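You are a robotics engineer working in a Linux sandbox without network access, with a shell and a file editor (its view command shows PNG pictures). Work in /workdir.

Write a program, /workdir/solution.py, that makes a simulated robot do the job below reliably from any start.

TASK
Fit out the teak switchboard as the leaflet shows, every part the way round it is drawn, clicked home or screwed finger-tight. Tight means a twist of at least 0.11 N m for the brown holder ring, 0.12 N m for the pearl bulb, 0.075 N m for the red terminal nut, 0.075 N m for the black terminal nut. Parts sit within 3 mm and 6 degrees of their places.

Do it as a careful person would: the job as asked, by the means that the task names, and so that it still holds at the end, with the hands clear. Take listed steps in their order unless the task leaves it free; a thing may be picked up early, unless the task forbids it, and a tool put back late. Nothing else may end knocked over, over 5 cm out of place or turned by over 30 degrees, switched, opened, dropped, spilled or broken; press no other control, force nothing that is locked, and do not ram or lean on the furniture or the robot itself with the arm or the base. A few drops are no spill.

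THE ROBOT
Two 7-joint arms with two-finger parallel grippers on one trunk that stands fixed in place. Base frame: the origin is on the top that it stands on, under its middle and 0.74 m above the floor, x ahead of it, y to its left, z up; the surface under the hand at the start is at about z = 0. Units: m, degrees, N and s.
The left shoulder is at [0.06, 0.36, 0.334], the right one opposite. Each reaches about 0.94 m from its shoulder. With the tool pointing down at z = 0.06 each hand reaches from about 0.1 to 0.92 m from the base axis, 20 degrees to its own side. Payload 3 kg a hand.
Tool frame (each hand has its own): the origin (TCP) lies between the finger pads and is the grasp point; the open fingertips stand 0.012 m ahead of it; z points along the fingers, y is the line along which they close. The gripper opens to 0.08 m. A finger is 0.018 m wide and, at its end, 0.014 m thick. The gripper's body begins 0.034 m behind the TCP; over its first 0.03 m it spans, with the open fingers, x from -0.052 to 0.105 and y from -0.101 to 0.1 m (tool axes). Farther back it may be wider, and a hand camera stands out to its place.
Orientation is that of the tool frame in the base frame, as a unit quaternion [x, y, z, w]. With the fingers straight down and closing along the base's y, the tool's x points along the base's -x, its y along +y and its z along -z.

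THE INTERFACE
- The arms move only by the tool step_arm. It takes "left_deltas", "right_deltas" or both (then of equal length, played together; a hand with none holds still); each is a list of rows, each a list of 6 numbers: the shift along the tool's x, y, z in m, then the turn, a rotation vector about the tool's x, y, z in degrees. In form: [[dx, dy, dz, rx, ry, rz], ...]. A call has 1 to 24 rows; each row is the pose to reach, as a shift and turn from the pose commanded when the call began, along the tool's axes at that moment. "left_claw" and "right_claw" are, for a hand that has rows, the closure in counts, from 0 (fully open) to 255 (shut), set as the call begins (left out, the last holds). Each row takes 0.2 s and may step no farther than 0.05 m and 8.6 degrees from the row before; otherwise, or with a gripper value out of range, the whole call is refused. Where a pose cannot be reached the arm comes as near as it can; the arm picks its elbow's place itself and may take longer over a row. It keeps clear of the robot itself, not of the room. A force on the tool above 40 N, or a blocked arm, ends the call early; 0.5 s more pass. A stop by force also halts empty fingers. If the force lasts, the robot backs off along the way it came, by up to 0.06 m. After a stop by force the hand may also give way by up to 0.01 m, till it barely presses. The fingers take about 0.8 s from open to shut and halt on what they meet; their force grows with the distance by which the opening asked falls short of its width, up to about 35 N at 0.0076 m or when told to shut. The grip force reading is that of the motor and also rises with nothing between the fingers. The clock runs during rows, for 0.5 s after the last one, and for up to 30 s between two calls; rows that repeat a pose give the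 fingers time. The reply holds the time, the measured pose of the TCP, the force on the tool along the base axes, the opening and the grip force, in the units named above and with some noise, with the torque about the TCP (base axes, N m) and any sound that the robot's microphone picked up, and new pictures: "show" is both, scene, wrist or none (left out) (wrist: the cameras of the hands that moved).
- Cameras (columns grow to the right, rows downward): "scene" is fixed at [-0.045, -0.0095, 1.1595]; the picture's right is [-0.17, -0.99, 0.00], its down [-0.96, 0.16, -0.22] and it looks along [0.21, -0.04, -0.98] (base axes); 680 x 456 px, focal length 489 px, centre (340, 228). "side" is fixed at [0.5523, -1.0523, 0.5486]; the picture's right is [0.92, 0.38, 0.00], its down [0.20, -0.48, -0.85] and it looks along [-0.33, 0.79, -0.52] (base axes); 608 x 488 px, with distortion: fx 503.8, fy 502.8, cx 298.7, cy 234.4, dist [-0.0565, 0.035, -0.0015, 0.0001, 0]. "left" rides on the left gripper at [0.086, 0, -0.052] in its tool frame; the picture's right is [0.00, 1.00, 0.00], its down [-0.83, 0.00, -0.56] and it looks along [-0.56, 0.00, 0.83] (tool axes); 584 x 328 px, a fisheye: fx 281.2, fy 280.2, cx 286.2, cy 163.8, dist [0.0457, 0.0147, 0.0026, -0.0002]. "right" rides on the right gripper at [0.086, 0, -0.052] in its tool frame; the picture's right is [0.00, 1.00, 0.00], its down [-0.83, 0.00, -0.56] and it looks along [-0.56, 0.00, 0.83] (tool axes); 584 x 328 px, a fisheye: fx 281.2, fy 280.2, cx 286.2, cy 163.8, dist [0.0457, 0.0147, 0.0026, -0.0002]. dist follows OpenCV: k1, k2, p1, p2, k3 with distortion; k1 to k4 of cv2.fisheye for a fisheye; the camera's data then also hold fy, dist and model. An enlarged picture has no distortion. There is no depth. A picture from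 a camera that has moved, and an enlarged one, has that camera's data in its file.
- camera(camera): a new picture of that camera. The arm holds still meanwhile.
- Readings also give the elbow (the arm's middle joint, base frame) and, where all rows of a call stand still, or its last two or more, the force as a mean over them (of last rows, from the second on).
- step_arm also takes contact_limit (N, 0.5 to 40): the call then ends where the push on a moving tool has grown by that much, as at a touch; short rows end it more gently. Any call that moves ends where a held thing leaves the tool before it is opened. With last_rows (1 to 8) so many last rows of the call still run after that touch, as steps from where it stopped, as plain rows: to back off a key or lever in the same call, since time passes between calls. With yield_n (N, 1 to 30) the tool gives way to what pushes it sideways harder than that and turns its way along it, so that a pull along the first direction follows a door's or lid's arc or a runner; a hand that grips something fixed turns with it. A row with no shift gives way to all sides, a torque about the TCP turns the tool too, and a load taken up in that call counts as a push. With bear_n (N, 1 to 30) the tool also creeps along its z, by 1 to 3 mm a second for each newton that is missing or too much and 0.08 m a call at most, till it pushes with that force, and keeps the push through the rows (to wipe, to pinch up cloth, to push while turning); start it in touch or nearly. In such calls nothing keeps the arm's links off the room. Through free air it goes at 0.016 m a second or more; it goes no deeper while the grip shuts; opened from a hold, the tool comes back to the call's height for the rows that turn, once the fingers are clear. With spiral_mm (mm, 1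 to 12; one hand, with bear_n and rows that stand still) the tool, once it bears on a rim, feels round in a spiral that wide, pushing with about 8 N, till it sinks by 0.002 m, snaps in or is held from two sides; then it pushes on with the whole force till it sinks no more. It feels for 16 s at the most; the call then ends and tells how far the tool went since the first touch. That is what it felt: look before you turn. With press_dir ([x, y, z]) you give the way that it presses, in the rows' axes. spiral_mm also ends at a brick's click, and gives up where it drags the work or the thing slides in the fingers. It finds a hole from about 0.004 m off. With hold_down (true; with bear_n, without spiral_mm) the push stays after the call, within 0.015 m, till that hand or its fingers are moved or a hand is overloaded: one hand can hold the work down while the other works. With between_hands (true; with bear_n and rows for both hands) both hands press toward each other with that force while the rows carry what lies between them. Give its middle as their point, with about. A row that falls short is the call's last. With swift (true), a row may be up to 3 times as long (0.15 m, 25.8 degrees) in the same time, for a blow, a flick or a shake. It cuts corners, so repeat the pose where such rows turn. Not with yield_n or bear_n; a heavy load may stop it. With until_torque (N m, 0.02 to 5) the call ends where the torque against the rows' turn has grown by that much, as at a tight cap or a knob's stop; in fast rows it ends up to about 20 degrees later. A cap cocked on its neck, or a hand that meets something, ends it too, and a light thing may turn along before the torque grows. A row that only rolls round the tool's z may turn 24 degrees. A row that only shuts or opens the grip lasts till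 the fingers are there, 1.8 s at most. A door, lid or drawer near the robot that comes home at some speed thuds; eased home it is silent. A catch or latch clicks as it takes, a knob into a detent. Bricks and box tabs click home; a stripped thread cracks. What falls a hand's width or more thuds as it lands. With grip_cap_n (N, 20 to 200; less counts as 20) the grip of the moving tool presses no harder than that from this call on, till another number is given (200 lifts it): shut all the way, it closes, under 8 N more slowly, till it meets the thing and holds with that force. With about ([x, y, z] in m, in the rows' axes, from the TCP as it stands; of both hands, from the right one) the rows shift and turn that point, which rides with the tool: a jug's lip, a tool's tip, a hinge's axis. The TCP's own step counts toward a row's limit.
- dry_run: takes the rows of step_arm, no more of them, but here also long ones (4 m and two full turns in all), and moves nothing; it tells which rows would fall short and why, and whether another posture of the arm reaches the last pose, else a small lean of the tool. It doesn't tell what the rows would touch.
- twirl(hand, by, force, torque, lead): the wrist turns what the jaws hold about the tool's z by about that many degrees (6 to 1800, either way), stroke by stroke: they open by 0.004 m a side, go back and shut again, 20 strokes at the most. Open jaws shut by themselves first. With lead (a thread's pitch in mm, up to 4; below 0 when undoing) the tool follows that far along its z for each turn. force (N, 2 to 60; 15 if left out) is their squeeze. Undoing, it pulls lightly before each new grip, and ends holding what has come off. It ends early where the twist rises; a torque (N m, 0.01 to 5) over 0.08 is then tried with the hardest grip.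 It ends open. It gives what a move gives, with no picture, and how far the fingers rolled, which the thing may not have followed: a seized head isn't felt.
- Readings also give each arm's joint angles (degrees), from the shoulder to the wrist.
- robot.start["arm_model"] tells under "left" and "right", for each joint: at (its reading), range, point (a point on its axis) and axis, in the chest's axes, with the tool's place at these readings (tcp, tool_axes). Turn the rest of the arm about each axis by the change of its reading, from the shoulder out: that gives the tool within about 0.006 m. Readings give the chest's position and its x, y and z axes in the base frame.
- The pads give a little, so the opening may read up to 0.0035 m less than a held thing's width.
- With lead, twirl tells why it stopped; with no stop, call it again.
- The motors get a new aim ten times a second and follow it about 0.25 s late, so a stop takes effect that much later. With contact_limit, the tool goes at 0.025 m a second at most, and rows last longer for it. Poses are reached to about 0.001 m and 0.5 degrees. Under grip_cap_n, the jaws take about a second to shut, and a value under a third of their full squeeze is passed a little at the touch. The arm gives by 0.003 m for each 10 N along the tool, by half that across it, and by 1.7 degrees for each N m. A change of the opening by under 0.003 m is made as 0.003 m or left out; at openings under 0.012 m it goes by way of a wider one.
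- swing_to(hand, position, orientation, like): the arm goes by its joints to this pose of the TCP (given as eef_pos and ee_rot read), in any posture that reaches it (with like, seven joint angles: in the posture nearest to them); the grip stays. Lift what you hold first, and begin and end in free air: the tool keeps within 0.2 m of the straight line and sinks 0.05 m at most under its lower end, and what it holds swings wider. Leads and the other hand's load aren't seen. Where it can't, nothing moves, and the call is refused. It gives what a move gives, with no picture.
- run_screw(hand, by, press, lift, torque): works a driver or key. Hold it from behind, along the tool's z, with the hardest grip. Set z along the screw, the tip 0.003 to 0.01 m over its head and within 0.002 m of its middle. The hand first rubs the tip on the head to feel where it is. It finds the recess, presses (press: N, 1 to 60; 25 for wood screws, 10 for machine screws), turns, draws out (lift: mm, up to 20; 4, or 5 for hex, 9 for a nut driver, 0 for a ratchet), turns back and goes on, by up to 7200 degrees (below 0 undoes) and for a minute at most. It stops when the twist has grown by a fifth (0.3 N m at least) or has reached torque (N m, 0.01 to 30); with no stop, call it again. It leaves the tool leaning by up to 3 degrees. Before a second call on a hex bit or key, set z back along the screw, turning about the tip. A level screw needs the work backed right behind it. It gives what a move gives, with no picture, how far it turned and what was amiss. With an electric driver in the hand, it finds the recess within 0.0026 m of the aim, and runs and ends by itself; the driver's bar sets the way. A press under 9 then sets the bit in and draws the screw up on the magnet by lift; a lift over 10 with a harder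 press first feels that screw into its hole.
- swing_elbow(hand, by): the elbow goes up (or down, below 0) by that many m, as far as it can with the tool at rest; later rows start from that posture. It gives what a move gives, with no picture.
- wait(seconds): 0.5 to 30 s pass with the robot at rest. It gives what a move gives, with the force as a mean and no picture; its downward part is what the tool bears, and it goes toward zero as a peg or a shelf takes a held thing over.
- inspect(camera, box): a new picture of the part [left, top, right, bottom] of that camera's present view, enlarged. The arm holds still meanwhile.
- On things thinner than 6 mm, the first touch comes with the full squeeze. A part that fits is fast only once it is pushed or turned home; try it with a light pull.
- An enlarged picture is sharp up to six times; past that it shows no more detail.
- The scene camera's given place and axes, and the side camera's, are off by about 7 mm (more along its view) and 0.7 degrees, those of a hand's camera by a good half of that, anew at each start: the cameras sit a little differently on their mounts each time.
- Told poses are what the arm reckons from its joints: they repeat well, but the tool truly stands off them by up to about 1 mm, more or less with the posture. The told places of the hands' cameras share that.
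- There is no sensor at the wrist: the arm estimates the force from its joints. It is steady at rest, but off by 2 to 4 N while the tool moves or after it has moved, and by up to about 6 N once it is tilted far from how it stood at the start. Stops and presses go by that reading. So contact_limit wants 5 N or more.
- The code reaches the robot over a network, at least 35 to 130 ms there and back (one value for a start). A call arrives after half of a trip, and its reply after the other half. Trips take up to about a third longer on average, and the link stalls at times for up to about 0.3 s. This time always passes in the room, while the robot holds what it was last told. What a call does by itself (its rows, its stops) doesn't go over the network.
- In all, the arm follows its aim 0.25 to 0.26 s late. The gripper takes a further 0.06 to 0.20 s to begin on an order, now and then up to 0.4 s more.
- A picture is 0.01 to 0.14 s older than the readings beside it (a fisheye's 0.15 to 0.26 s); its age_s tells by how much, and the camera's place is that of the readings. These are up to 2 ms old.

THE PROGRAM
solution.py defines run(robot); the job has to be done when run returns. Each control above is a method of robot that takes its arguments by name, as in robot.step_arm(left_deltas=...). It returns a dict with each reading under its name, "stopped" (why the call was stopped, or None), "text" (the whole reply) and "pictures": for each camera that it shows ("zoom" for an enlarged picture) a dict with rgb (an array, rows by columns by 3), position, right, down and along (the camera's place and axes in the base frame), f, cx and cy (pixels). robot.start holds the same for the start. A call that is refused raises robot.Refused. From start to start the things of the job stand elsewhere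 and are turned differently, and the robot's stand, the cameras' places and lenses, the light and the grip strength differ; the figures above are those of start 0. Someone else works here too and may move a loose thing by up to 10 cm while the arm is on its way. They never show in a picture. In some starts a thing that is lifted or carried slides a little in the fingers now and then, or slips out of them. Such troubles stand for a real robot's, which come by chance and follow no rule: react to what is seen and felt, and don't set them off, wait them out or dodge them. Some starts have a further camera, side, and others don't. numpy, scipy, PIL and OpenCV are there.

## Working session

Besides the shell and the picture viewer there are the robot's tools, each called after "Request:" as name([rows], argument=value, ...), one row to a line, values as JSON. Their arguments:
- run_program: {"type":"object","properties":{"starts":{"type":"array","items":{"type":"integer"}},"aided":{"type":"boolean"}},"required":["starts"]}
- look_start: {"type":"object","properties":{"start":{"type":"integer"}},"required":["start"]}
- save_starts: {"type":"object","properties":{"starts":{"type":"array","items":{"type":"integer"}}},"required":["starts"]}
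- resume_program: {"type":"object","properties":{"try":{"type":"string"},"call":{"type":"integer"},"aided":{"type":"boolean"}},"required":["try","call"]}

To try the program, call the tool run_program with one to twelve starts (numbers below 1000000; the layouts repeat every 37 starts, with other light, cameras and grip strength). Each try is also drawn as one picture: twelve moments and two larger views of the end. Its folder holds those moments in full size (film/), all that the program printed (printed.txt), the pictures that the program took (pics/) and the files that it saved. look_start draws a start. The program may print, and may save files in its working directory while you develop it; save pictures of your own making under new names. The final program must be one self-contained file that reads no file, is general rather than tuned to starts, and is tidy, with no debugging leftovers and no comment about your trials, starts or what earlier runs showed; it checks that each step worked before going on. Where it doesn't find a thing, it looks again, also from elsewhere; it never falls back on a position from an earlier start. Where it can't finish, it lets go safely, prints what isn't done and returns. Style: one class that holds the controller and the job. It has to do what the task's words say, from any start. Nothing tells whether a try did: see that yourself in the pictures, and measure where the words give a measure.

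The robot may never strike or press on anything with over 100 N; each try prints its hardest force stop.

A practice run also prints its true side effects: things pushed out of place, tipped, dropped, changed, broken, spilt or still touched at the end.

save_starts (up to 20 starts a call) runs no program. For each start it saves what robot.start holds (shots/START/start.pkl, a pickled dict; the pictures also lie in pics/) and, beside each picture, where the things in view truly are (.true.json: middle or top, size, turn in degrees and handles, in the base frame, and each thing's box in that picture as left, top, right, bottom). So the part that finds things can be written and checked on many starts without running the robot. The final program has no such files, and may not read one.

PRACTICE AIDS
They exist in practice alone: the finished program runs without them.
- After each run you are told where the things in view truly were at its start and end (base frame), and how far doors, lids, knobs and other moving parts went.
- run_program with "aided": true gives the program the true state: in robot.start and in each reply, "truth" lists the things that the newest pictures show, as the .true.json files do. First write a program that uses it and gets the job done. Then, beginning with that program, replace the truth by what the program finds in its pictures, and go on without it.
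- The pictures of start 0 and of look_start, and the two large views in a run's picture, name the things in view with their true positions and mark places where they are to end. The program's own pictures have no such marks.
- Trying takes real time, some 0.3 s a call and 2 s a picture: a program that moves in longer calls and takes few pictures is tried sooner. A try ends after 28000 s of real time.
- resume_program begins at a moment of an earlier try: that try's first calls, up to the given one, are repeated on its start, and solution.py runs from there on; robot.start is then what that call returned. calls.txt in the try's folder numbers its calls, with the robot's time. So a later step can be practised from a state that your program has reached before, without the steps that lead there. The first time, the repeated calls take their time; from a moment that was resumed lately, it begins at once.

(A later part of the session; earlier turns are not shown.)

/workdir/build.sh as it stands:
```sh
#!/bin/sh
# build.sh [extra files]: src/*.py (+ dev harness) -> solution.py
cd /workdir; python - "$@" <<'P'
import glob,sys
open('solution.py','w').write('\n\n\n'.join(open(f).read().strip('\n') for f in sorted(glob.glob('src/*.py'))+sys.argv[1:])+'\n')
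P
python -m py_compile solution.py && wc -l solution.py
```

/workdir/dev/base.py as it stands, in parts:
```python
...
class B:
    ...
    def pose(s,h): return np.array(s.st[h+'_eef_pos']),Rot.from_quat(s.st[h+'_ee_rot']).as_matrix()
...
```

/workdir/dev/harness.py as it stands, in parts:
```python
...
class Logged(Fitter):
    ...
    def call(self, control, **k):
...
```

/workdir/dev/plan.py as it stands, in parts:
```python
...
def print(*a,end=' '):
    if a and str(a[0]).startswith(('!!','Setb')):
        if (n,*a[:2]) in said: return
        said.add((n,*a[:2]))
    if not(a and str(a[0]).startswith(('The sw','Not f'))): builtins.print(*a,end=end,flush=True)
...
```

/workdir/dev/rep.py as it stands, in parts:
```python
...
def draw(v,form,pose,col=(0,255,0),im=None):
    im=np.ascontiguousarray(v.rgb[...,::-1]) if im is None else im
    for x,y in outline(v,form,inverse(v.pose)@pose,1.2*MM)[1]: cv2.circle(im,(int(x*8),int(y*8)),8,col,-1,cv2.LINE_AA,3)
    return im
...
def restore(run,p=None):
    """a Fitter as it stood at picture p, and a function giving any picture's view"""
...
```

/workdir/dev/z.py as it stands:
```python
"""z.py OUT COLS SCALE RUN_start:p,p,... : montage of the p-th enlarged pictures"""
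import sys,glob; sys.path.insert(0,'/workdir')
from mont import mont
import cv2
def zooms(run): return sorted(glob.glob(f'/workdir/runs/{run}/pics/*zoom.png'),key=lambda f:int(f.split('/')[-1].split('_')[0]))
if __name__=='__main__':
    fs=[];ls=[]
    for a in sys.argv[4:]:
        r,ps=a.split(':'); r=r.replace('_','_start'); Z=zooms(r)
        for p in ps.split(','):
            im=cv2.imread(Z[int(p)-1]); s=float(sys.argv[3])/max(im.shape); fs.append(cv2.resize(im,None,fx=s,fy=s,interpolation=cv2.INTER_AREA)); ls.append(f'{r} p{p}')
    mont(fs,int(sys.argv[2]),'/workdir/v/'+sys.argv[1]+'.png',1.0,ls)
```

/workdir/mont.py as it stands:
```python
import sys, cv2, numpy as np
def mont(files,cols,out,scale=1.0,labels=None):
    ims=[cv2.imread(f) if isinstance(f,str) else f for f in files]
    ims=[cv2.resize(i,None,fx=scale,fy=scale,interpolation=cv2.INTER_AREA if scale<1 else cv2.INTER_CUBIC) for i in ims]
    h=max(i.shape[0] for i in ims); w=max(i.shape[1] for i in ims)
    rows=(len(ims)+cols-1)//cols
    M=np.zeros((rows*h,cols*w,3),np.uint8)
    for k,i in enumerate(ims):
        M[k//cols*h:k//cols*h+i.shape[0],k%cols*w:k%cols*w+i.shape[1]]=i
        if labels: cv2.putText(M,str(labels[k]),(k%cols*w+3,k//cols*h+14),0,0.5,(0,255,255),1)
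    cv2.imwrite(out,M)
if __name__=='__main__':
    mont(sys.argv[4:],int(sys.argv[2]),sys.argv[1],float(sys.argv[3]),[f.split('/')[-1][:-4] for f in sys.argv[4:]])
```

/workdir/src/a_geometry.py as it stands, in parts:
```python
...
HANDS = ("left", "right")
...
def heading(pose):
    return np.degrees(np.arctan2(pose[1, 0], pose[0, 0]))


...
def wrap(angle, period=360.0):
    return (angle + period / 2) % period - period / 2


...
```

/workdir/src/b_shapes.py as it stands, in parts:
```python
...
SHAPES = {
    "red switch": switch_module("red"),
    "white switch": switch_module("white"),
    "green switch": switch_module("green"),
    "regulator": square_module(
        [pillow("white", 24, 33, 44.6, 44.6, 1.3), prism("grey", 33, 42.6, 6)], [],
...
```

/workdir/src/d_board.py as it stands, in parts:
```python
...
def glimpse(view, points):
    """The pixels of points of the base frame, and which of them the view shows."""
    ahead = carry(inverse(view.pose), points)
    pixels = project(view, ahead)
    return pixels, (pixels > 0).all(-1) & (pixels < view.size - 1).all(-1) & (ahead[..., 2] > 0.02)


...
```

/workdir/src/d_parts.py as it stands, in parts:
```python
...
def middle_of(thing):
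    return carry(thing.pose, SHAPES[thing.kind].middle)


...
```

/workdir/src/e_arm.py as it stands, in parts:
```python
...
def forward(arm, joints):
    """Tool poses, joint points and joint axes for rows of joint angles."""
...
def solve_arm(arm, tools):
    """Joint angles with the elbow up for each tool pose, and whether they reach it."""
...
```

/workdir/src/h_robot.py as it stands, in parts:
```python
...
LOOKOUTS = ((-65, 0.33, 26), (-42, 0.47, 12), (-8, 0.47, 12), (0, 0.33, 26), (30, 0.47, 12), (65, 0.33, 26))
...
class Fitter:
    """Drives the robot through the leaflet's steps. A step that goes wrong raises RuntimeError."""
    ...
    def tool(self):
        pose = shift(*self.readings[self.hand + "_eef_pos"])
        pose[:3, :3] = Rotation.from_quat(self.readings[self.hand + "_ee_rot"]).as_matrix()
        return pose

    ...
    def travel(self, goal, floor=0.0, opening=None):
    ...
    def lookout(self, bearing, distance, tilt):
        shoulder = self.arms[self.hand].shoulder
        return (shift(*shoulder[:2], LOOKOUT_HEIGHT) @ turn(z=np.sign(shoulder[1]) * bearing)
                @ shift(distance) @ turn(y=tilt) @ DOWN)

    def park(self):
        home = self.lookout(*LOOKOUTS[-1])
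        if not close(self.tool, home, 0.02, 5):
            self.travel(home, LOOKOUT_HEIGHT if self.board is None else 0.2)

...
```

```bash
cd /workdir; for s in 18 15; do echo "=== $s"; sed -n '/PICK outlet/,$p' runs/016_start$s/log.txt | cut -c1-330; done
```

```text
=== 18
[183 p46 324s] PICK outlet right move 3.7 cpu 57
   rest [-0.1  0.2] 0 0.86
[190 p48 336s]   measured err [-0.8 -0.4 -0.5] yaw 90 tilt 0
   ink -90 1.96
   rest [-0. -0.] 0 1.0
[190 p48 336s]   measured err [-0.8 -0.4 -0.5] yaw 0 tilt 0
   rest [-0.2  0.1] 0 1.0
[193 p49 340s]   measured err [-1.  -0.3 -0.5] yaw 0 tilt 0
[196 p49 346s]   took right 44.4 lean 36 [-40   8  15 157 -12  49   0]
[198 p49 348s]    step_arm  the held thing left the tool []  [ 361.6 -491.1  175.7] 8.8
Setback: the right hand did not get through: stopped in row 5 (right hand): the held thing left the tool; the commanded pose is now the measured one.
Setback: the outlet slipped out of the fingers.
[249 p65 406s] hunt 10s outlet:0.58@[ 379 -487   21]/85
[249 p65 406s] PICK outlet right move 7.0 cpu 76
   rest [ 0.7 -0.5] 85 0.81
   rest [0.5 0.9] 85 0.42
[256 p67 433s]   measured err [-0.8  0.3 -0.3] yaw 90 tilt 85
   ink 0 0.0
   rest [-0.  0.] 85 0.97
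[258 p68 437s]   measured err [-0.8  0.3 -0.3] yaw 90 tilt 85
[261 p68 444s]   took right 44.2 lean 7 [-50  11  25 156 -14  21   6]
   held [-0.6 -0.2  0.6] 0.3 0.94
[265 p70 447s]   load err [-0.3 -0.2 -0.7] yaw 91 tilt 85
[267 p70 452s]   let go [ 474.9 -595.    20.2] off [ 0.4 -1.   0. ] [-49  31  17 126 -18  31  13]
[269 p70 455s] PICK outlet right move 3.9 cpu 80
   rest [-0.2 -0.2] 85 0.76
   rest [1.4 2.7] 85 0.24
[273 p72 459s]   measured err [-1.1  0.6 -0.3] yaw 90 tilt 85
   ink -90 0.89
   rest [-2.5  1.7] 0 0.28
Setback: the outlet is not where it seemed to be.
Setback: the right hand has no free way.
[275 p72 466s]   SHORT step_arm 7 right [ 600 -667  124] [-34  74  15  29 -12 125   4] right hand out of reach, approached as far as the arm can: row 2 (row 2: the arm is stretched; short by 0.012 m and 0.0 degrees)
Setback: the right hand has no free way.
[276 p72 471s]   SHORT step_arm 7 right [ 600 -667  125] [-33  75  14  28 -11 125   3] right hand out of reach, approached as far as the arm can: row 1 (row 1: the arm is stretched; short by 0.009 m and 0.0 degrees)
Setback: the right hand has no free way.
[277 p72 476s]   SHORT step_arm 7 right [ 600 -667  125] [-33  75  14  28 -11 125   3] right hand out of reach, approached as far as the arm can: row 1 (row 1: the arm is stretched; short by 0.009 m and 0.0 degrees)
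Setback: the right hand has no free way.
[278 p72 481s]   SHORT step_arm 7 right [ 600 -667  126] [-33  75  14  28 -11 125   3] right hand out of reach, approached as far as the arm can: row 1 (row 1: the arm is stretched; short by 0.009 m and 0.0 degrees)
Setback: the right hand has no free way.
[279 p72 486s]   SHORT step_arm 7 right [ 599 -667  126] [-33  74  11  30  -8 124   3] right hand out of reach, approached as far as the arm can: row 1 (row 1: the arm is stretched; short by 0.01 m and 0.0 degrees)
Setback: the right hand has no free way.
[280 p72 491s]   SHORT step_arm 7 right [ 600 -667  129] [-32  76   9  25  -7 127   2] right hand out of reach, approached as far as the arm can: row 1 (row 1: the arm is stretched; short by 0.008 m and 0.0 degrees)
Setback: the right hand has no free way.
[281 p72 496s]   SHORT step_arm 7 right [ 600 -667  129] [-32  76   9  26  -7 127   2] right hand out of reach, approached as far as the arm can: row 1 (row 1: the arm is stretched; short by 0.009 m and 0.0 degrees)
Setback: the right hand has no free way.
[282 p72 501s]   SHORT step_arm 7 right [ 600 -667  129] [-32  76   9  26  -7 126   2] right hand out of reach, approached as far as the arm can: row 1 (row 1: the arm is stretched; short by 0.009 m and 0.0 degrees)
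Setback: the right hand has no free way.
[283 p72 506s]   SHORT step_arm 7 right [ 600 -668  130] [-32  75   9  26  -7 126   2] right hand out of reach, approached as far as the arm can: row 1 (row 1: the arm is stretched; short by 0.009 m and 0.0 degrees)
Setback: the right hand has no free way.
[284 p72 511s]   SHORT step_arm 7 right [ 600 -667  131] [-32  77   9  23  -7 128   2] right hand out of reach, approached as far as the arm can: row 1 (row 1: the arm is stretched; short by 0.01 m and 0.0 degrees)
Setback: the right hand has no free way.
[285 p72 516s]   SHORT step_arm 7 right [ 601 -668  134] [-32  74   7  27  -5 126   2] right hand out of reach, approached as far as the arm can: row 1 (row 1: the arm is stretched; short by 0.008 m and 0.0 degrees)
Stopped: no way to go on was found.
Setback: the right hand has no free way.
[286 p72 520s]   SHORT step_arm 7 right [ 601 -667  134] [-31  75   7  27  -5 126   2] right hand out of reach, approached as far as the arm can: row 1 (row 1: the arm is stretched; short by 0.009 m and 0.0 degrees)
Setback: the right hand has no free way.
[287 p72 525s]   SHORT step_arm 7 right [ 601 -667  135] [-31  75   7  27  -5 126   2] right hand out of reach, approached as far as the arm can: row 1 (row 1: the arm is stretched; short by 0.009 m and 0.0 degrees)
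Setback: the right hand has no free way.
[288 p72 530s]   SHORT step_arm 7 right [ 601 -667  135] [-31  75   7  27  -5 126   2] right hand out of reach, approached as far as the arm can: row 1 (row 1: the arm is stretched; short by 0.009 m and 0.0 degrees)
Setback: the right hand has no free way.
[289 p72 535s]   SHORT step_arm 7 right [ 601 -667  136] [-31  74   7  28  -5 126   2] right hand out of reach, approached as far as the arm can: row 1 (row 1: the arm is stretched; short by 0.01 m and 0.0 degrees)
Not fitted: outlet, fuse carrier, fuse carrier, orange pilot light, blue pilot light, red nut, black nut, grey capacitor, blue capacitor, tester, knob, holder ring, bulb.
real 1198 cpu 142 MB 234
=== 15
[165 p41 307s] PICK outlet right move 3.3 cpu 50
   rest [0.7 0.6] 0 0.86
[172 p43 319s]   measured err [-0.8 -0.3 -0.5] yaw 90 tilt 0
   ink -90 1.66
   rest [-0.  0.] 0 1.0
[172 p43 319s]   measured err [-0.8 -0.3 -0.5] yaw -0 tilt 0
   rest [ 0.1 -0. ] 0 1.0
[175 p44 322s]   measured err [-0.7 -0.3 -0.5] yaw -0 tilt 0
[178 p44 329s]   took right 44.2 lean 36 [-35   8  -8 157  23  49   7]
   held [ 0.5 -0.2  0.5] -1.0 1.0
[182 p46 334s]   load err [-1.1 -0.4 -0.4] yaw 0 tilt 0
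[184 p46 339s]    step_arm  the force on the tool changed by as much as was asked []  [ 161.7 -110.    33.1] 44.2
[184 p46 339s]   let go [ 159.5 -110.4    0. ] off [-0.2  0.2 -0.4] [ 14  16  37 161  34  33  19]
[186 p46 342s] PICK outlet left fit 1.5 cpu 52
   rest [-0.5  0.4] 0 0.98
[193 p48 356s]   measured err [-0.9 -0.  -0.5] yaw -0 tilt 0
   ink 0 0.9
   rest [-0. -0.] 0 0.98
[193 p48 356s]   measured err [-0.9 -0.  -0.5] yaw -0 tilt 0
   rest [ 0.  -0.3] 0 0.95
[196 p49 359s]   measured err [-0.9 -0.3 -0.5] yaw -0 tilt 0
[199 p49 364s]   took left 44.2 lean 0 [ 33  24  39 138 -36  26 103]
[201 p49 367s]    step_arm  the held thing left the tool []  [ 176.5 -125.5  132.7] 1.5
Setback: the outlet slipped out of the fingers.
[250 p65 420s] hunt 36s outlet:NONE
[302 p81 506s] hunt 30s outlet:NONE
[353 p97 596s] hunt 38s outlet:NONE
Stopped: the outlet is nowhere to be seen.
Not fitted: outlet, fuse carrier, fuse carrier, orange pilot light, blue pilot light, red nut, black nut, grey capacitor, blue capacitor, tester, knob, holder ring, bulb.
real 1381 cpu 179 MB 234
```

```bash
cd /workdir; sed -n '/PICK blue cap/,$p' runs/016_start12/log.txt | cut -c1-300 | head -70; ls runs/016_start12
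```

```text
[330 p78 823s] PICK blue capacitor left move 9.6 cpu 70
[331 p78 823s]   SHORT dry_run 20 left [ 416 -126  132] [-11  71  80 109 -75  75   4] left hand would fall short: row 13 (row 13: the arm would meet the other arm; short by 0.004 m and 1.0 degrees; another posture of the arm reaches the last pose)
   rest [-0.8  0.7] 90 0.9
   rest [-3.2 -0.7] 90 0.51
[336 p80 833s]   measured 
   ink 0 0.0
[337 p80 833s]   SHORT dry_run 2 left [ 187 -283  111] [ 12  77  76 109 -92  58 -26] left hand would fall short: row 1, 2 (row 1: the arm would meet the robot's body; short by 0.037 m and 0.0 degrees; no clear posture reaches the last pose from here; it does with the tool turned by [13.0, 7.0, -2.0]
[338 p80 833s]   SHORT dry_run 2 left [ 187 -283  111] [ 12  77  76 109 -92  58 -26] left hand would fall short: row 1, 2 (row 1: the arm would meet the robot's body; short by 0.046 m and 12.0 degrees; no clear posture reaches the last pose from here; it does with the tool turned by [13.0, 8.0, -2.0
   rest [-0.2 -0.3] 90 0.92
[344 p81 845s]   measured 
   rest [0.1 0.2] 90 0.92
[344 p81 845s]   measured 
[347 p81 851s]   took left 28.5 lean 6 [ 23  79  70  92 -76  65 -37]
   held [-1.2 -0.2  0.3] 0.7 0.94
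[352 p83 864s]   load 
[354 p83 869s]   let go [535.5 419.5  15. ] off [-0.2 -0.1 -0.1] [-87  80  70 130 -89  65 -49]
[356 p83 872s] PICK blue capacitor left move 4.6 cpu 77
   rest [-1.1  0.8] 90 0.79
   rest [-1.1 -4.8] 90 0.62
[360 p85 876s]   measured 
   ink 0 0.0
   rest [-0.1  0.1] 90 0.81
[362 p86 878s]   measured 
[365 p86 885s]   took left 28.9 lean 45 [-47  58  63 126 -92  94 -18]
   held [0.5 0.1 0.7] 0.0 0.81
[370 p88 895s]   load 
[372 p88 900s]   let go [ 175.3 -105.3    0. ] off [ 0.  -0.8 -0.1] [   2   82   70  109  -44   82 -111]
[374 p88 904s]    step_arm  the force on the tool passed its limit at 40 N (the readings are from after the stop) []  [ 189.8 -116.8   72.3] 40.8
Setback: the left hand did not get through: stopped in row 7 (left hand): the force on the tool passed its limit at 40 N (the readings are from after the stop); the commanded pose is now the measured one.
[375 p88 905s]    step_arm  the force on the tool passed its limit at 50 N (the readings are from after the stop) []  [ 195.4 -123.    89. ] 40.8
[375 p88 905s] PICK blue capacitor left fit 0.7 cpu 80
[377 p88 906s]    step_arm  the force on the tool passed its limit at 45 N (the readings are from after the stop) []  [ 198.4 -127.7   98.9] 40.8
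Setback: the left hand did not get through: stopped in row 3 (left hand): the force on the tool passed its limit at 45 N (the readings are from after the stop); the commanded pose is now the measured one.
[378 p88 908s] PICK blue capacitor left fit 2.0 cpu 80
   rest [-0.3 -0.7] 0 0.7
   rest [-0.4  0.1] 180 0.85
[382 p90 914s]   measured 
   ink 0 0.0
   rest [ 0.6 -1.8] 180 0.98
[390 p91 938s]   measured 
   rest [-0.5  0.3] 180 0.85
[390 p91 938s]   measured 
[391 p91 940s]    step_arm  the force on the tool changed by as much as was asked []  [ 204.  -122.5   74.2] 40.6
Setback: the fingers met something on their way to the blue capacitor.
[392 p91 942s] PICK blue capacitor right move 8.8 cpu 104
   rest [ 0.2 -0.4] 180 0.97
   rest [-0.4 -0. ] 0 0.7
[397 p93 967s]   measured 
   ink 0 0.0
   rest [-0.3  0.2] 180 0.99
[401 p94 987s]   measured 
[404 p94 994s]   took right 28.9 lean 60 [ 143  -35 -123  159   26   42   30]
   held [-0.6 -0.2  0.8] -0.6 0.96
[409 p96 1002s]   load 
[411 p96 1008s]   let go [ 520.1 -495.5   15. ] off [ 0.9 -0.4 -0.1] [  98  -60 -122  121  -40   57 -116]
[413 p96 1011s] PICK blue capacitor right move 3.8 cpu 125
   rest [-1.  -3.5] 90 0.87
   rest [-4.   0.7] 90 0.64
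[417 p98 1016s]   measured 
   ink 0 0.0
   rest [0.1 0. ] 90 0.95
[421 p99 1020s]   measured 
[424 p99 1027s]   took right 28.9 lean 45 [ 124  -30 -130  148 -115   58  -26]
   held [-1.8  0.1 -0.2] -0.4 0.84
[428 p101 1032s]   load 
[430 p101 1038s]   let go [ 520.1 -495.5    0. ] off [ 0.2  0.5 -0. ] [  99  -65 -120  110  -27   73 -124]
[432 p101 1041s] PICK blue capacitor right fit 0.5 cpu 127
   rest [ 1.  -1.4] 0 0.93
   rest [ 1.1 -1.3] 180 0.79
[436 p103 1045s]   measured 
calls.txt
film
film.png
log.txt
looks.pkl
pics
printed.txt
solution.py
states.pkl
```

```bash
cd /workdir; grep -E "PICK|took|let go|SHORT" runs/016_start12/log.txt | cut -c1-200 | sed -n '1,60p'; sed -n '/\[436 p103/,$p' runs/016_start12/log.txt | cut -c1-330 | head -30
```

```text
[67 p20 87s] PICK red switch right fit 1.3 cpu 45
[76 p23 128s]   took right 43.6 lean 0 [  47   50   21   85  -22   48 -119]
[81 p24 140s]   let go [340.2  44.6  17.8] off [0.1 0.3 0.2] [ 49  21   5 137  -7  21 -29]
[83 p24 143s] PICK white switch right fit 1.3 cpu 46
[84 p24 143s]   SHORT dry_run 15 right [339  45 108] [ 47  14   7 138  -5  27 -30] right hand would fall short: row 10, 11, 12, 13, 14, 15 (row 10: the arm would meet the other arm; short by 0.021 m a
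[85 p24 143s]   SHORT dry_run 15 right [339  45 108] [ 47  14   7 138  -5  27 -30] right hand would fall short: row 10, 11, 12, 13, 14, 15 (row 10: the arm would meet the other arm; short by 0.021 m a
[86 p24 143s]   SHORT dry_run 17 right [339  45 108] [ 47  14   7 138  -5  27 -30] right hand would fall short: row 12, 13, 14, 15, 16, 17 (row 12: the arm would meet the other arm; short by 0.021 m a
[87 p24 143s]   SHORT dry_run 17 right [339  45 108] [ 47  14   7 138  -5  27 -30] right hand would fall short: row 12, 13, 14, 15, 16, 17 (row 12: the arm would meet the other arm; short by 0.021 m a
[97 p27 156s]   took right 43.6 lean 0 [ 74  29   1 119  -1  30  55]
[102 p28 167s]   let go [340.3   6.4  17.8] off [-0.2  0.3 -0.3] [ 47  19   4 143  -5  17 -33]
[104 p28 170s] PICK green switch right fit 0.9 cpu 49
[113 p31 182s]   took right 43.3 lean 0 [ 52  36  -5 107   4  36  31]
[118 p32 193s]   let go [340.  -31.5  17.8] off [-0.2  0.   0.4] [ 44  16   4 149  -3  14 -37]
[120 p32 196s] PICK regulator left fit 2.4 cpu 50
[135 p35 222s]   took left 43.7 lean 0 [ 17  33  53 135 -52  34  34]
[140 p36 235s]   let go [340.1 -82.4  17.8] off [ 0.6  0.  -0.2] [  2  39  50 128 -55  36   5]
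[142 p36 238s] PICK outlet right move 2.3 cpu 52
[154 p39 259s]   took right 44.3 lean 18 [  7   5 -18 159   3  33  -1]
[160 p41 267s]   let go [ 520.1 -495.5    0. ] off [ 0.3 -0.5 -0.3] [  4  28 -17 130  -6  36 -36]
[162 p41 270s] PICK outlet right fit 0.8 cpu 54
[171 p44 280s]   took right 44.3 lean 0 [ -3  18 -11 140   9  21 -53]
[176 p45 291s]   let go [ 340.3 -148.3   17.8] off [-0.3  0.  -0.1] [ 26   9   8 163  -8   7 -47]
[178 p45 295s] PICK fuse carrier right move 4.3 cpu 56
[189 p48 311s]   took right 39.0 lean 3 [ 36  27   1 124   4  29  65]
[195 p50 321s]   let go [ 520.1 -495.5    0. ] off [-0.2 -0.4  0.4] [ -3  24 -10 137   7  19 -50]
[197 p50 324s] PICK fuse carrier right fit 0.4 cpu 58
[206 p53 334s]   took right 39.3 lean 0 [ -5  18  -9 140   8  21 -52]
[212 p54 347s]   let go [416.2  97.6  41.8] off [-0.3  0.8 -0.5] [ 36  29  14 120 -12  30 -29]
[214 p54 350s] PICK fuse carrier left fit 0.9 cpu 59
[228 p57 376s]   took left 39.3 lean 0 [-22  78  79 147 -92  75 -70]
[233 p58 388s]   let go [416.3  53.8  41.8] off [-0.2 -0.8 -0.3] [-42  74  78 135 -86  71   0]
[235 p58 391s] PICK orange pilot light right fit 1.2 cpu 60
[249 p61 415s]   took right 19.2 lean 0 [ 47  13  23 151 -19  17 -31]
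[254 p62 425s]   let go [340.  110.5  18.8] off [-0.4  0.7 -0.8] [ 39  29  18 126 -19  26 -62]
[256 p62 429s] PICK blue pilot light right fit 0.6 cpu 64
[265 p65 439s]   took right 18.7 lean 0 [ 46  41  17 100 -17  41 -46]
[270 p66 448s]   let go [340.1  77.3  18.8] off [-0.3  0.7 -0.9] [ 44  25  11 132 -12  23 -23]
[272 p66 451s] PICK red nut right fit 0.3 cpu 65
[281 p69 463s]   took right 15.0 lean 0 [  6  18  -4 146   5  14 -62]
[289 p70 615s] PICK black nut right fit 1.1 cpu 66
[298 p73 625s]   took right 15.0 lean 0 [ 29  17 -10 148  12  14  22]
[308 p74 786s] PICK grey capacitor left fit 1.3 cpu 67
[323 p77 810s]   took left 26.1 lean 0 [ -9  78  78 124 -86  74 -60]
[328 p78 820s]   let go [ 416.3 -127.3   41.8] off [-0.1 -0.5 -0.1] [ -9  74  75 108 -79  72   5]
[330 p78 823s] PICK blue capacitor left move 9.6 cpu 70
[331 p78 823s]   SHORT dry_run 20 left [ 416 -126  132] [-11  71  80 109 -75  75   4] left hand would fall short: row 13 (row 13: the arm would meet the other arm; short by 0.004 m and 1.0 degrees; an
[337 p80 833s]   SHORT dry_run 2 left [ 187 -283  111] [ 12  77  76 109 -92  58 -26] left hand would fall short: row 1, 2 (row 1: the arm would meet the robot's body; short by 0.037 m and 0.0 degrees;
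[338 p80 833s]   SHORT dry_run 2 left [ 187 -283  111] [ 12  77  76 109 -92  58 -26] left hand would fall short: row 1, 2 (row 1: the arm would meet the robot's body; short by 0.046 m and 12.0 degrees
[347 p81 851s]   took left 28.5 lean 6 [ 23  79  70  92 -76  65 -37]
[354 p83 869s]   let go [535.5 419.5  15. ] off [-0.2 -0.1 -0.1] [-87  80  70 130 -89  65 -49]
[356 p83 872s] PICK blue capacitor left move 4.6 cpu 77
[365 p86 885s]   took left 28.9 lean 45 [-47  58  63 126 -92  94 -18]
[372 p88 900s]   let go [ 175.3 -105.3    0. ] off [ 0.  -0.8 -0.1] [   2   82   70  109  -44   82 -111]
[375 p88 905s] PICK blue capacitor left fit 0.7 cpu 80
[378 p88 908s] PICK blue capacitor left fit 2.0 cpu 80
[392 p91 942s] PICK blue capacitor right move 8.8 cpu 104
[404 p94 994s]   took right 28.9 lean 60 [ 143  -35 -123  159   26   42   30]
[411 p96 1008s]   let go [ 520.1 -495.5   15. ] off [ 0.9 -0.4 -0.1] [  98  -60 -122  121  -40   57 -116]
[413 p96 1011s] PICK blue capacitor right move 3.8 cpu 125
[424 p99 1027s]   took right 28.9 lean 45 [ 124  -30 -130  148 -115   58  -26]
[436 p103 1045s]   measured 
   ink 115 0.36
   rest [-0.  0.] 0 0.95
[436 p103 1045s]   measured 
   rest [0.2 0.1] 0 0.85
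[440 p104 1050s]   measured 
[443 p104 1056s]   took right 28.9 lean 0 [ 118  -23 -139  138  -34   27   28]
[445 p104 1060s]    step_arm  the held thing left the tool ['heard: thud']  [ 479.  -258.9  172.3] 0.0
Setback: the blue capacitor slipped out of the fingers.
[493 p120 1109s] hunt 1s blue capacitor:0.78@[ 300 -260   15]/90
[493 p120 1109s] PICK blue capacitor left move 8.2 cpu 133
   rest [0.6 0.7] 90 0.84
   rest [-2.5  0.6] 90 0.68
[497 p122 1116s]   measured 
   ink 164 0.29
   rest [-0.2  0.2] 90 0.87
[499 p123 1118s]   measured 
[502 p123 1124s]    step_arm  the held thing left the tool []  [ 312.  -271.1   56.8] 0.0
Setback: the blue capacitor slipped out of the fingers.
[504 p123 1126s]   SHORT dry_run 13 left [ 310 -283  104] [ 29  78  74  72 -73  94 -89] left hand would fall short: row 2, 3, 4, 5, 6, 7, 8, 9, 10, 11, 12, 13 (row 2: the arm would meet the other arm; short by 0.017 m and 0.0 degrees; another posture of the arm reaches the last pose)
[505 p123 1126s]   SHORT dry_run 15 left [ 310 -283  104] [ 29  78  74  72 -73  94 -89] left hand would fall short: row 2, 3, 4, 5, 6, 7, 8, 9, 10, 11, 12, 13, 14, 15 (row 2: the arm would meet the other arm; short by 0.052 m and 0.0 degrees; another posture of the arm reaches the last pose)
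[506 p123 1126s]   SHORT dry_run 13 left [ 310 -283  104] [ 29  78  74  72 -73  94 -89] left hand would fall short: row 2, 3, 4, 5, 6, 7, 8, 9, 10, 11, 12, 13 (row 2: the arm would meet the other arm; short by 0.017 m and 0.0 degrees; another posture of the arm reaches the last pose)
[507 p123 1126s]   SHORT dry_run 15 left [ 310 -283  104] [ 29  78  74  72 -73  94 -89] left hand would fall short: row 2, 3, 4, 5, 6, 7, 8, 9, 10, 11, 12, 13, 14, 15 (row 2: the arm would meet the other arm; short by 0.052 m and 0.0 degrees; another posture of the arm reaches the last pose)
[508 p123 1126s]   SHORT dry_run 13 left [ 310 -283  104] [ 29  78  74  72 -73  94 -89] left hand would fall short: row 2, 3, 4, 5, 6, 7, 8, 9, 10, 11, 12, 13 (row 2: the arm would meet the other arm; short by 0.057 m and 0.0 degrees; another posture of the arm reaches the last pose)
[509 p123 1126s]   SHORT dry_run 13 left [ 310 -283  104] [ 29  78  74  72 -73  94 -89] left hand would fall short: row 2, 3, 4, 5, 6, 7, 8, 9, 10, 11, 12, 13 (row 2: the arm would meet the other arm; short by 0.017 m and 0.0 degrees; another posture of the arm reaches the last pose)
[510 p123 1126s]   SHORT dry_run 16 left [ 310 -283  104] [ 29  78  74  72 -73  94 -89] left hand would fall short: row 2, 3, 4, 5, 6, 7, 8, 9, 10, 11, 12, 13, 14, 15, 16 (row 2: the arm would meet the other arm; short by 0.025 m and 0.0 degrees; another posture of the arm reaches the last pose)
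[511 p123 1126s]   SHORT dry_run 15 left [ 310 -283  104] [ 29  78  74  72 -73  94 -89] left hand would fall short: row 2, 3, 4, 5, 6, 7, 8, 9, 10, 11, 12, 13, 14, 15 (row 2: the arm would meet the other arm; short by 0.052 m and 0.0 degrees; another posture of the arm reaches the last pose)
[512 p123 1129s]   SHORT step_arm 24 left [ 310 -283  191] [ 28  73  79  71 -70 100 -90] left hand out of reach, approached as far as the arm can: row 3 (row 3: the arm would meet the other arm; short by 0.017 m and 0.0 degrees)
Setback: the left hand did not get through: it fell short.
[513 p123 1129s]   SHORT dry_run 23 left [ 310 -283  191] [ 28  73  79  71 -70 100 -90] left hand would fall short: row 1, 2, 3, 4, 5, 6, 7, 8, 9, 10, 11, 12, 13, 14, 15, 16, 17, 18, 19, 20, 21, 22, 23 (row 1: the arm would meet the other arm; short by 0.031 m and 0.0 degrees; another posture of the arm reaches the last pose)
```

```bash
cd /workdir; cat > /tmp/a.py <<'E'
exec(open('/workdir/dev/rep.py').read())
F,V=restore('016_start15',50)
P=np.array([0.155,-0.006,0.017]); ims=[];ls=[]
for p in range(50,98):
    v=V(p); px,ok=glimpse(v,P)
    if ok:
        x,y=np.int32(px); im=cv2.copyMakeBorder(v.rgb[...,::-1],70,70,70,70,0)[y:y+140,x:x+140]
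        ims.append(cv2.resize(im,None,fx=1.7,fy=1.7)); ls.append(f'p{p}')
        T=[t for t in v.l['truth'] if 'outlet' in t['name']]
print(T); mont(ims,6,'/workdir/v/a.png',1.0,ls)
E
python /tmp/a.py
```

```text
[{'name': 'three-pin outlet module', 'centre': [0.155, -0.006, 0.017], 'size': [0.045, 0.045, 0.033], 'yaw': 37.0, 'tilt': 180, 'foot_top_z': [0.0, 0.033]}]
```

View /workdir/v/a.png

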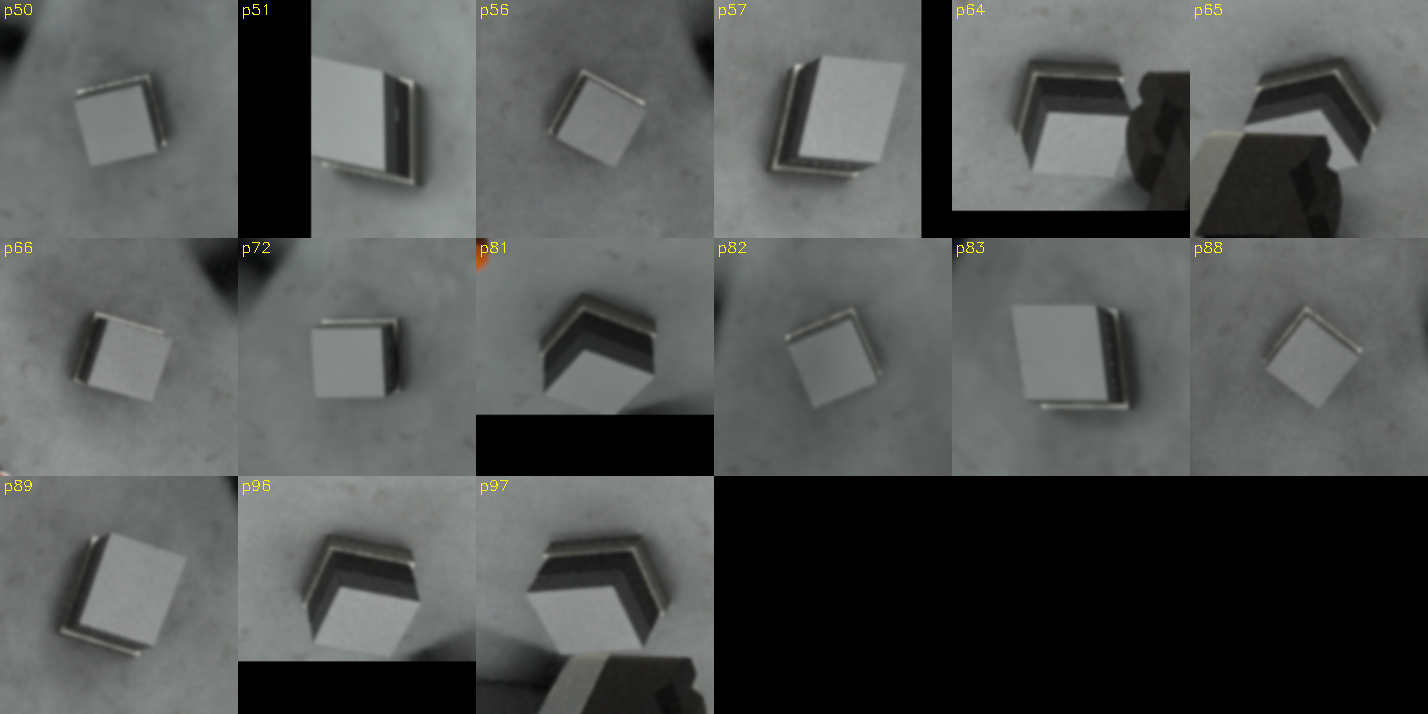

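```bash
cd /workdir; cat > /tmp/a.py <<'E'
exec(open('/workdir/dev/rep.py').read())
F,V=restore('016_start12',88)
print(F.arms['left'].limits.T, F.arms['right'].limits.T)
for t in F.things:
    if t.pose is not None and not t.fitted: print(t.kind, middle_of(t)*1e3)
print(F.board[:3,3], heading(F.board))
T,P,A=forward(F.arms['left'],[2,82,70,109,-44,82,-111]); print(T[0]); print(P[0]*1e3)
J,ok=solve_arm(F.arms['left'],T); print(J,ok); print(forward(F.arms['left'],J)[1][0]*1e3)
for p in (87,88,89,90,92):
  print(p,[(t['name'],t['centre']) for t in V(p).l['truth'] if 'tester' in t['name']])
E
python /tmp/a.py; sed -n '370,378p' runs/016_start12/calls.txt | cut -c1-300; ls runs/016_start12/film; python dev/z.py a 4 380 016_12:87,88,89,90,91,93,122,123
```

```text
[[-164.  -99. -164.    6. -164.  -33. -209.]
 [ 164.   99.  164.  174.  164.  179.  119.]] [[-164.  -99. -164.    6. -164.  -33. -209.]
 [ 164.   99.  164.  174.  164.  179.  119.]]
tester [ 264.56 -253.76   20.  ]
knob [ 505.74 -152.82    8.1 ]
holder ring [224.18 296.91   8.  ]
bulb [638.76 224.87  36.59]
round rest [475.71 298.95  12.  ]
square rest [ 370.   -340.45   12.  ]
[ 0.38 -0.03  0.04] -90.02252680127539
[[ 0.63 -0.48 -0.61  0.19]
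 [-0.33 -0.88  0.35 -0.1 ]
 [-0.71 -0.02 -0.71  0.04]
 [ 0.    0.    0.    1.  ]]
[[  60.    360.1   334.  ]
 [  60.    360.1   334.  ]
 [ 372.82  349.22  377.97]
 [ 374.03  271.59  350.  ]
 [ 333.26  -93.66  211.43]
 [ 333.26  -93.66  211.43]
 [ 247.65 -138.44  112.15]]
[[  62.45   37.96    3.57  111.08   23.92   71.26 -158.45]] [ True]
[[  60.    360.1   334.  ]
 [  60.    360.1   334.  ]
 [ 149.96  187.75  583.22]
 [ 175.46  127.82  532.55]
 [ 277.87 -120.75  246.18]
 [ 277.87 -120.75  246.18]
 [ 247.65 -138.44  112.15]]
87 [('yellow plug-in tester', [0.265, -0.254, 0.02])]
88 [('yellow plug-in tester', [0.265, -0.254, 0.02])]
89 [('yellow plug-in tester', [0.265, -0.254, 0.02])]
90 [('yellow plug-in tester', [0.265, -0.254, 0.02])]
92 [('yellow plug-in tester', [0.265, -0.254, 0.02])]
370 895.3 s inspect
371 897.1 s step_arm
372 900.3 s step_arm
373 901.5 s step_arm
374 903.5 s step_arm
375 905.0 s step_arm
376 905.3 s dry_run
377 906.4 s step_arm
378 908.4 s step_arm
00_0s.png
01_26s.png
02_68s.png
03_125s.png
04_156s.png
05_202s.png
06_285s.png
07_356s.png
08_442s.png
09_701s.png
10_991s.png
11_1154s.png
```

View /workdir/v/a.png

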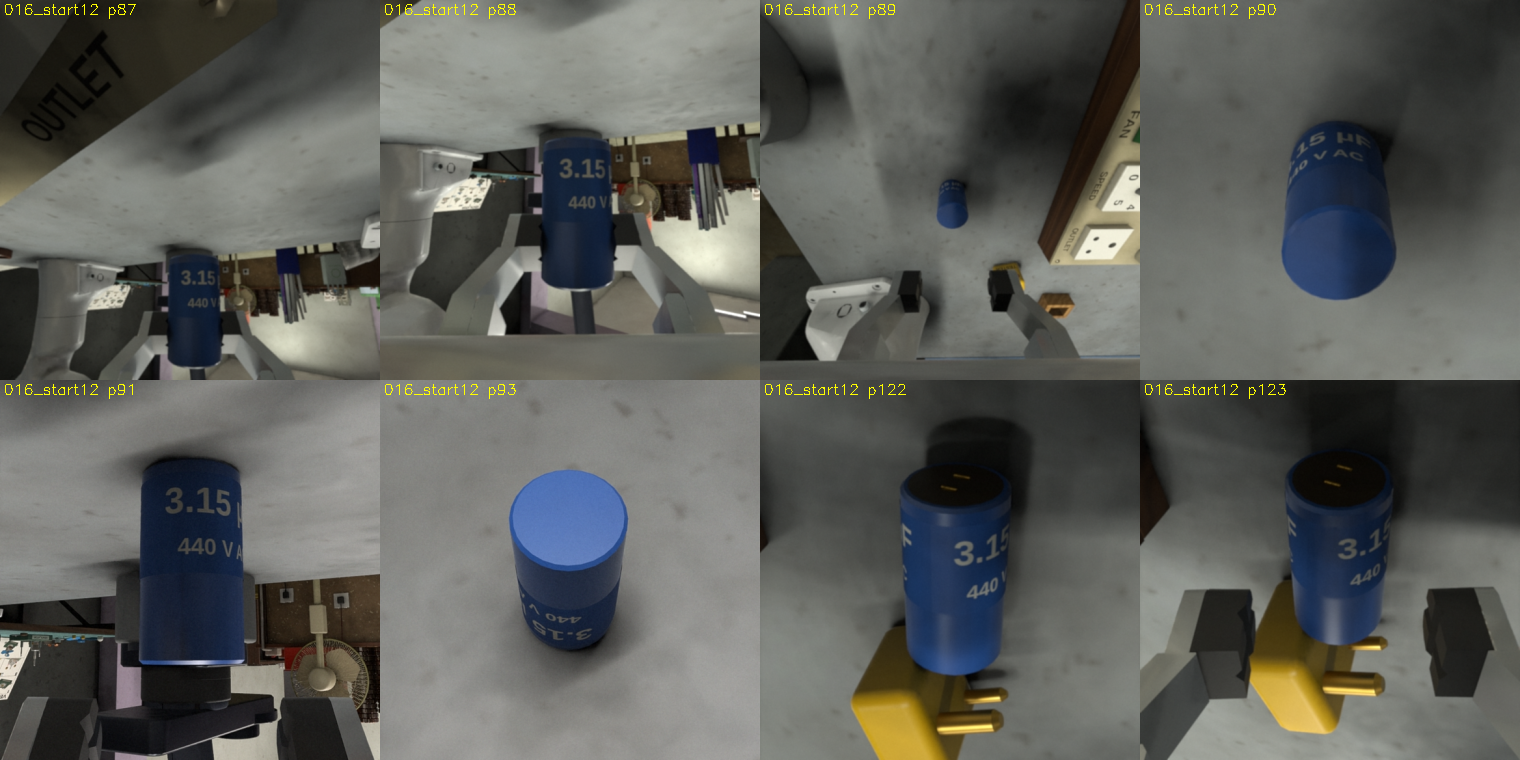

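```bash
cd /workdir; grep -m1 hunt runs/016_start12/log.txt | cut -c1-900; cat > /tmp/a.py <<'E'
exec(open('/workdir/dev/rep.py').read())
ims=[]
for p,q in ((80,81),(81,81),(85,86),(86,86),(98,99),(99,99)):
    F,V=restore('016_start12',q); t=[t for t in F.things if t.kind=='blue capacitor'][0]
    v=V(p); ims.append(cv2.resize(draw(v,SHAPES[t.kind],t.pose),(500,500)))
mont(ims,3,'/workdir/v/a.png',1.0,['80','81','85','86','98','99'])
E
python /tmp/a.py
```

```text
[67 p20 87s] hunt 33s red switch:0.78@[361 286  17]/0 white switch:0.69@[202 208  17]/0 green switch:0.70@[492 108  17]/0 regulator:0.84@[ 172 -110   21]/0 outlet:0.81@[ 363 -425   16]/0 fuse carrier:0.74@[490  -7  18]/0 fuse carrier:0.80@[195 -20  18]/0 orange pilot light:0.82@[169  42  18]/0 blue pilot light:0.78@[361 226  18]/0 red nut:0.97@[ 505 -351    7]/0 black nut:0.87@[ 473 -232    7]/0 grey capacitor:0.76@[ 275 -123   25]/0 blue capacitor:0.85@[ 188 -311   15]/90 tester:0.79@[ 264 -253   20]/90 knob:0.81@[ 505 -152    8]/0 holder ring:0.89@[224 296   8]/0 bulb:0.75@[638 224  36]/0 round rest:0.70@[475 299  12]/0 square rest:0.84@[ 370 -340   12]/0
```

View /workdir/v/a.png

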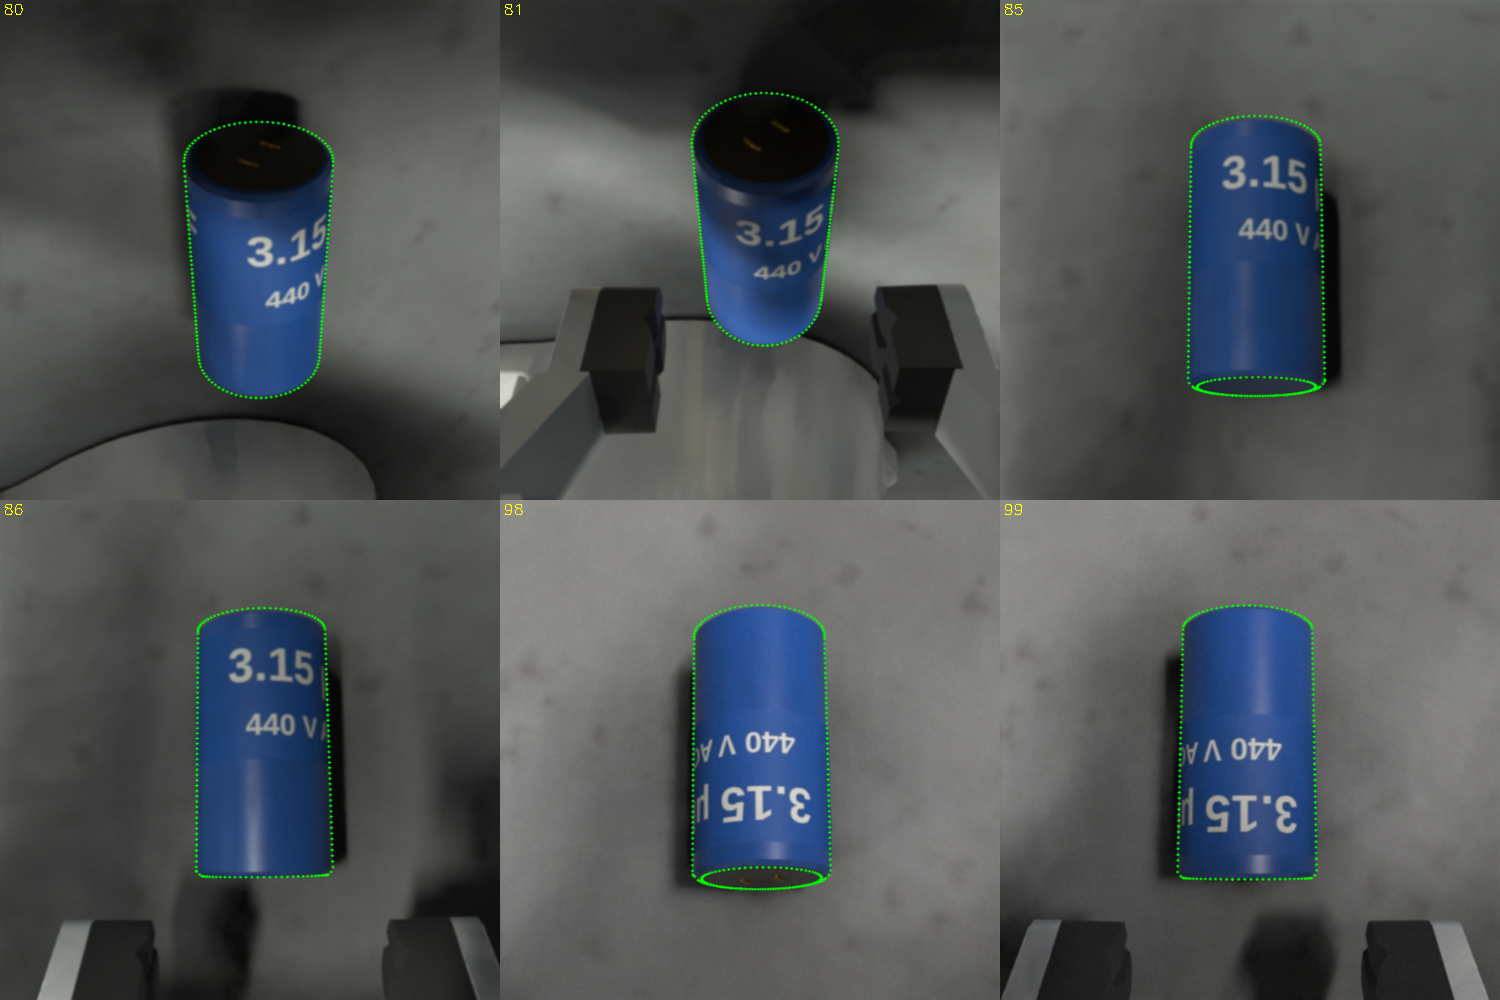

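```bash
cd /workdir
python - <<'E'
import re,glob
for f in sorted(glob.glob('/workdir/runs/01[36]_start*/log.txt')):
    q=[list(map(int,re.findall(r'-?\d+',l.split('lean')[1])))[1:] for l in open(f) if ' took ' in l]
    print(f.split('/')[-2],[x[2] for x in q if len(x)==7])
E
cat > dev/exp_posture.py <<'E'
np.set_printoptions(suppress=True, linewidth=200, precision=3)
def run(robot):
    F = Fitter(robot)
    def tell(tag, r):
        print(tag, round(r['time_s'], 1), r['stopped'], np.int32(r[F.hand + '_joint angles']), r[F.hand + '_elbow'], F.tool[:3, 3], r['text'].split('\n')[0][:200], '|', r['text'].split('\n')[-1][:200])
    def attempt(tag, *a, **k):
        try: tell(tag, F.call(*a, hand=F.hand, **k))
        except RuntimeError as e: print(tag, e)
    for F.hand in HANDS: F.park()
    F.hand = 'left'; arm = F.arms['left']
    def swing(tag, pose, like):
        attempt(tag, 'swing_to', position=pose[:3, 3].tolist(), orientation=Rotation.from_matrix(pose[:3, :3]).as_quat().tolist(), like=list(map(float, like)))
    for where in (LOOKOUTS[-1], LOOKOUTS[2], LOOKOUTS[1]):
        home = F.lookout(*where); F.travel(home, 0.38); tell('at', F.readings)
        q = solve_arm(arm, home[None])[0][0]; print('mine', np.int32(q), forward(arm, q)[1][0, 3])
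        attempt('down', 'swing_elbow', by=-0.25)
        attempt('up', 'swing_elbow', by=0.4)
        attempt('up again', 'swing_elbow', by=0.4)
        attempt('down', 'swing_elbow', by=-0.25)
        swing('normal', home, q)
        swing('flip', home, [wrap(q[0] + 180), -q[1], 160, *q[3:]])
        attempt('up', 'swing_elbow', by=0.4)
        swing('normal', home, q)
E
./build.sh dev/exp_posture.py
```

```text
013_start0 [15, 11, 26, 8, -15, 33, -13, 36, 29, 40, 37, 28, 17, -15, 40, 53, 29, -127, 52, 53, 54, 36, -36]
013_start1 [20, 8, 27, -15, -10, 38, 46, 20, 20, 31, -1, 64, 43, 11, 9, -5, -24, 0, -11, -2, -22, -10, 76, 35]
013_start13 [25, 31, 59, 45, 27, 52, -16, 126, -27, 79, 74, 23, 4, 73, 77, -23, 72, -33, 39, -33]
013_start2 [24, 18, -7, 18, -9, -1, -13, -3, 1, 7, -3, 29, 23, 15, -44, -24, 32, -10, 36, 0, 4, 74, 26]
013_start3 [12, 17, 25, 22, 53, 34, 31, 47, 36, 17, 30, 18, 43, 28, 50, 18, 0, 9, 3, 20, 15, 18, 60, 57, 52]
013_start32 [49, 28, 30, 15, -5, 0, 20, 30, 41, 46]
013_start5 [10, 18, 12, -4, 70, 72, 76, 50, 40, 30, 44, -15, 8, -47, -41, -39, -61, 41, 13, 3, -12, -22, 24, -12]
013_start6 [6, 3, 42, 40, 42, 14, 16, 12, -19, 0, 75, -16, 8, 23, 34, 38, 70, 70, 72, -7, 4, 76]
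016_start12 [21, 1, -5, 53, -18, -11, 1, -9, 79, 23, 17, -4, -10, 78, 70, 63, -123, -130, -139]
016_start13 [26, 27, 58, 17, 16, 48, -23, 31, -35, 28, 17, 60, 25, 18, 28, -16, 32, -32, 40, -31, 27, -45, 32, 132, -12, 31, 12, 17]
016_start15 [32, 30, 23, 74, 78, -8, 39]
016_start18 [36, 38, 40, 23, 17, 7, 15, 25]
016_start20 [31, 27, 39, 15, 32, 7, 28, 29, 5, 48, 6, -21, -24, 67, -33, -100, 37, 9, 16, -35, -27, -28, -3]
016_start31 [-16, -30, -40, -55, 36, -13, 11, 20, 26, 22, 24, 62, 76, 27, 40, 15, 10, 9, 14, 46, 18, 36, 81]
016_start32 [24, -3, 25, 15, -9, 0, 17, 18, 12, 3, 25, 18, 31, 39, 42, 48, -19, -9, 55, -24, 49, -42, 137, 129, 111]
016_start34 [2, 24, 5, 29, 14, 29, 5, -28, 33, 24, 11, 12, 43, 15, 40, -16, -27, 36, 25, 26, 0, -27, -28, 5, 0, -22, 7, 14]
016_start4 [10, 13, 16, -22, -48, -12, 50, 70, 31, -21, 79, 10, -6, -17, -25, -7, -27, -13, -9, -51, 75, 70, 73, -11]
016_start7 [14, 49, 48, 11, 23, 46, 136, 136, 28, 8, 53, 6, -7, -32, -32, 27, 29, 43, 29, 18, 27, 58]
016_start8 [20, 32, 5, 32, 27, 80, 73, 74, 79, 24, 79, 35, 8, 70, 29, 4, 34, 22, 9, -6, -130, -38, -28, 18]
016_start9 [46, 43, 60, 51, 52, 50, 45, 39, 21, -12, -21, 59, -6, 14, 12, 35, 13, 76, 66, 70, 25, 66, 70, 54]
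1802 solution.py
```

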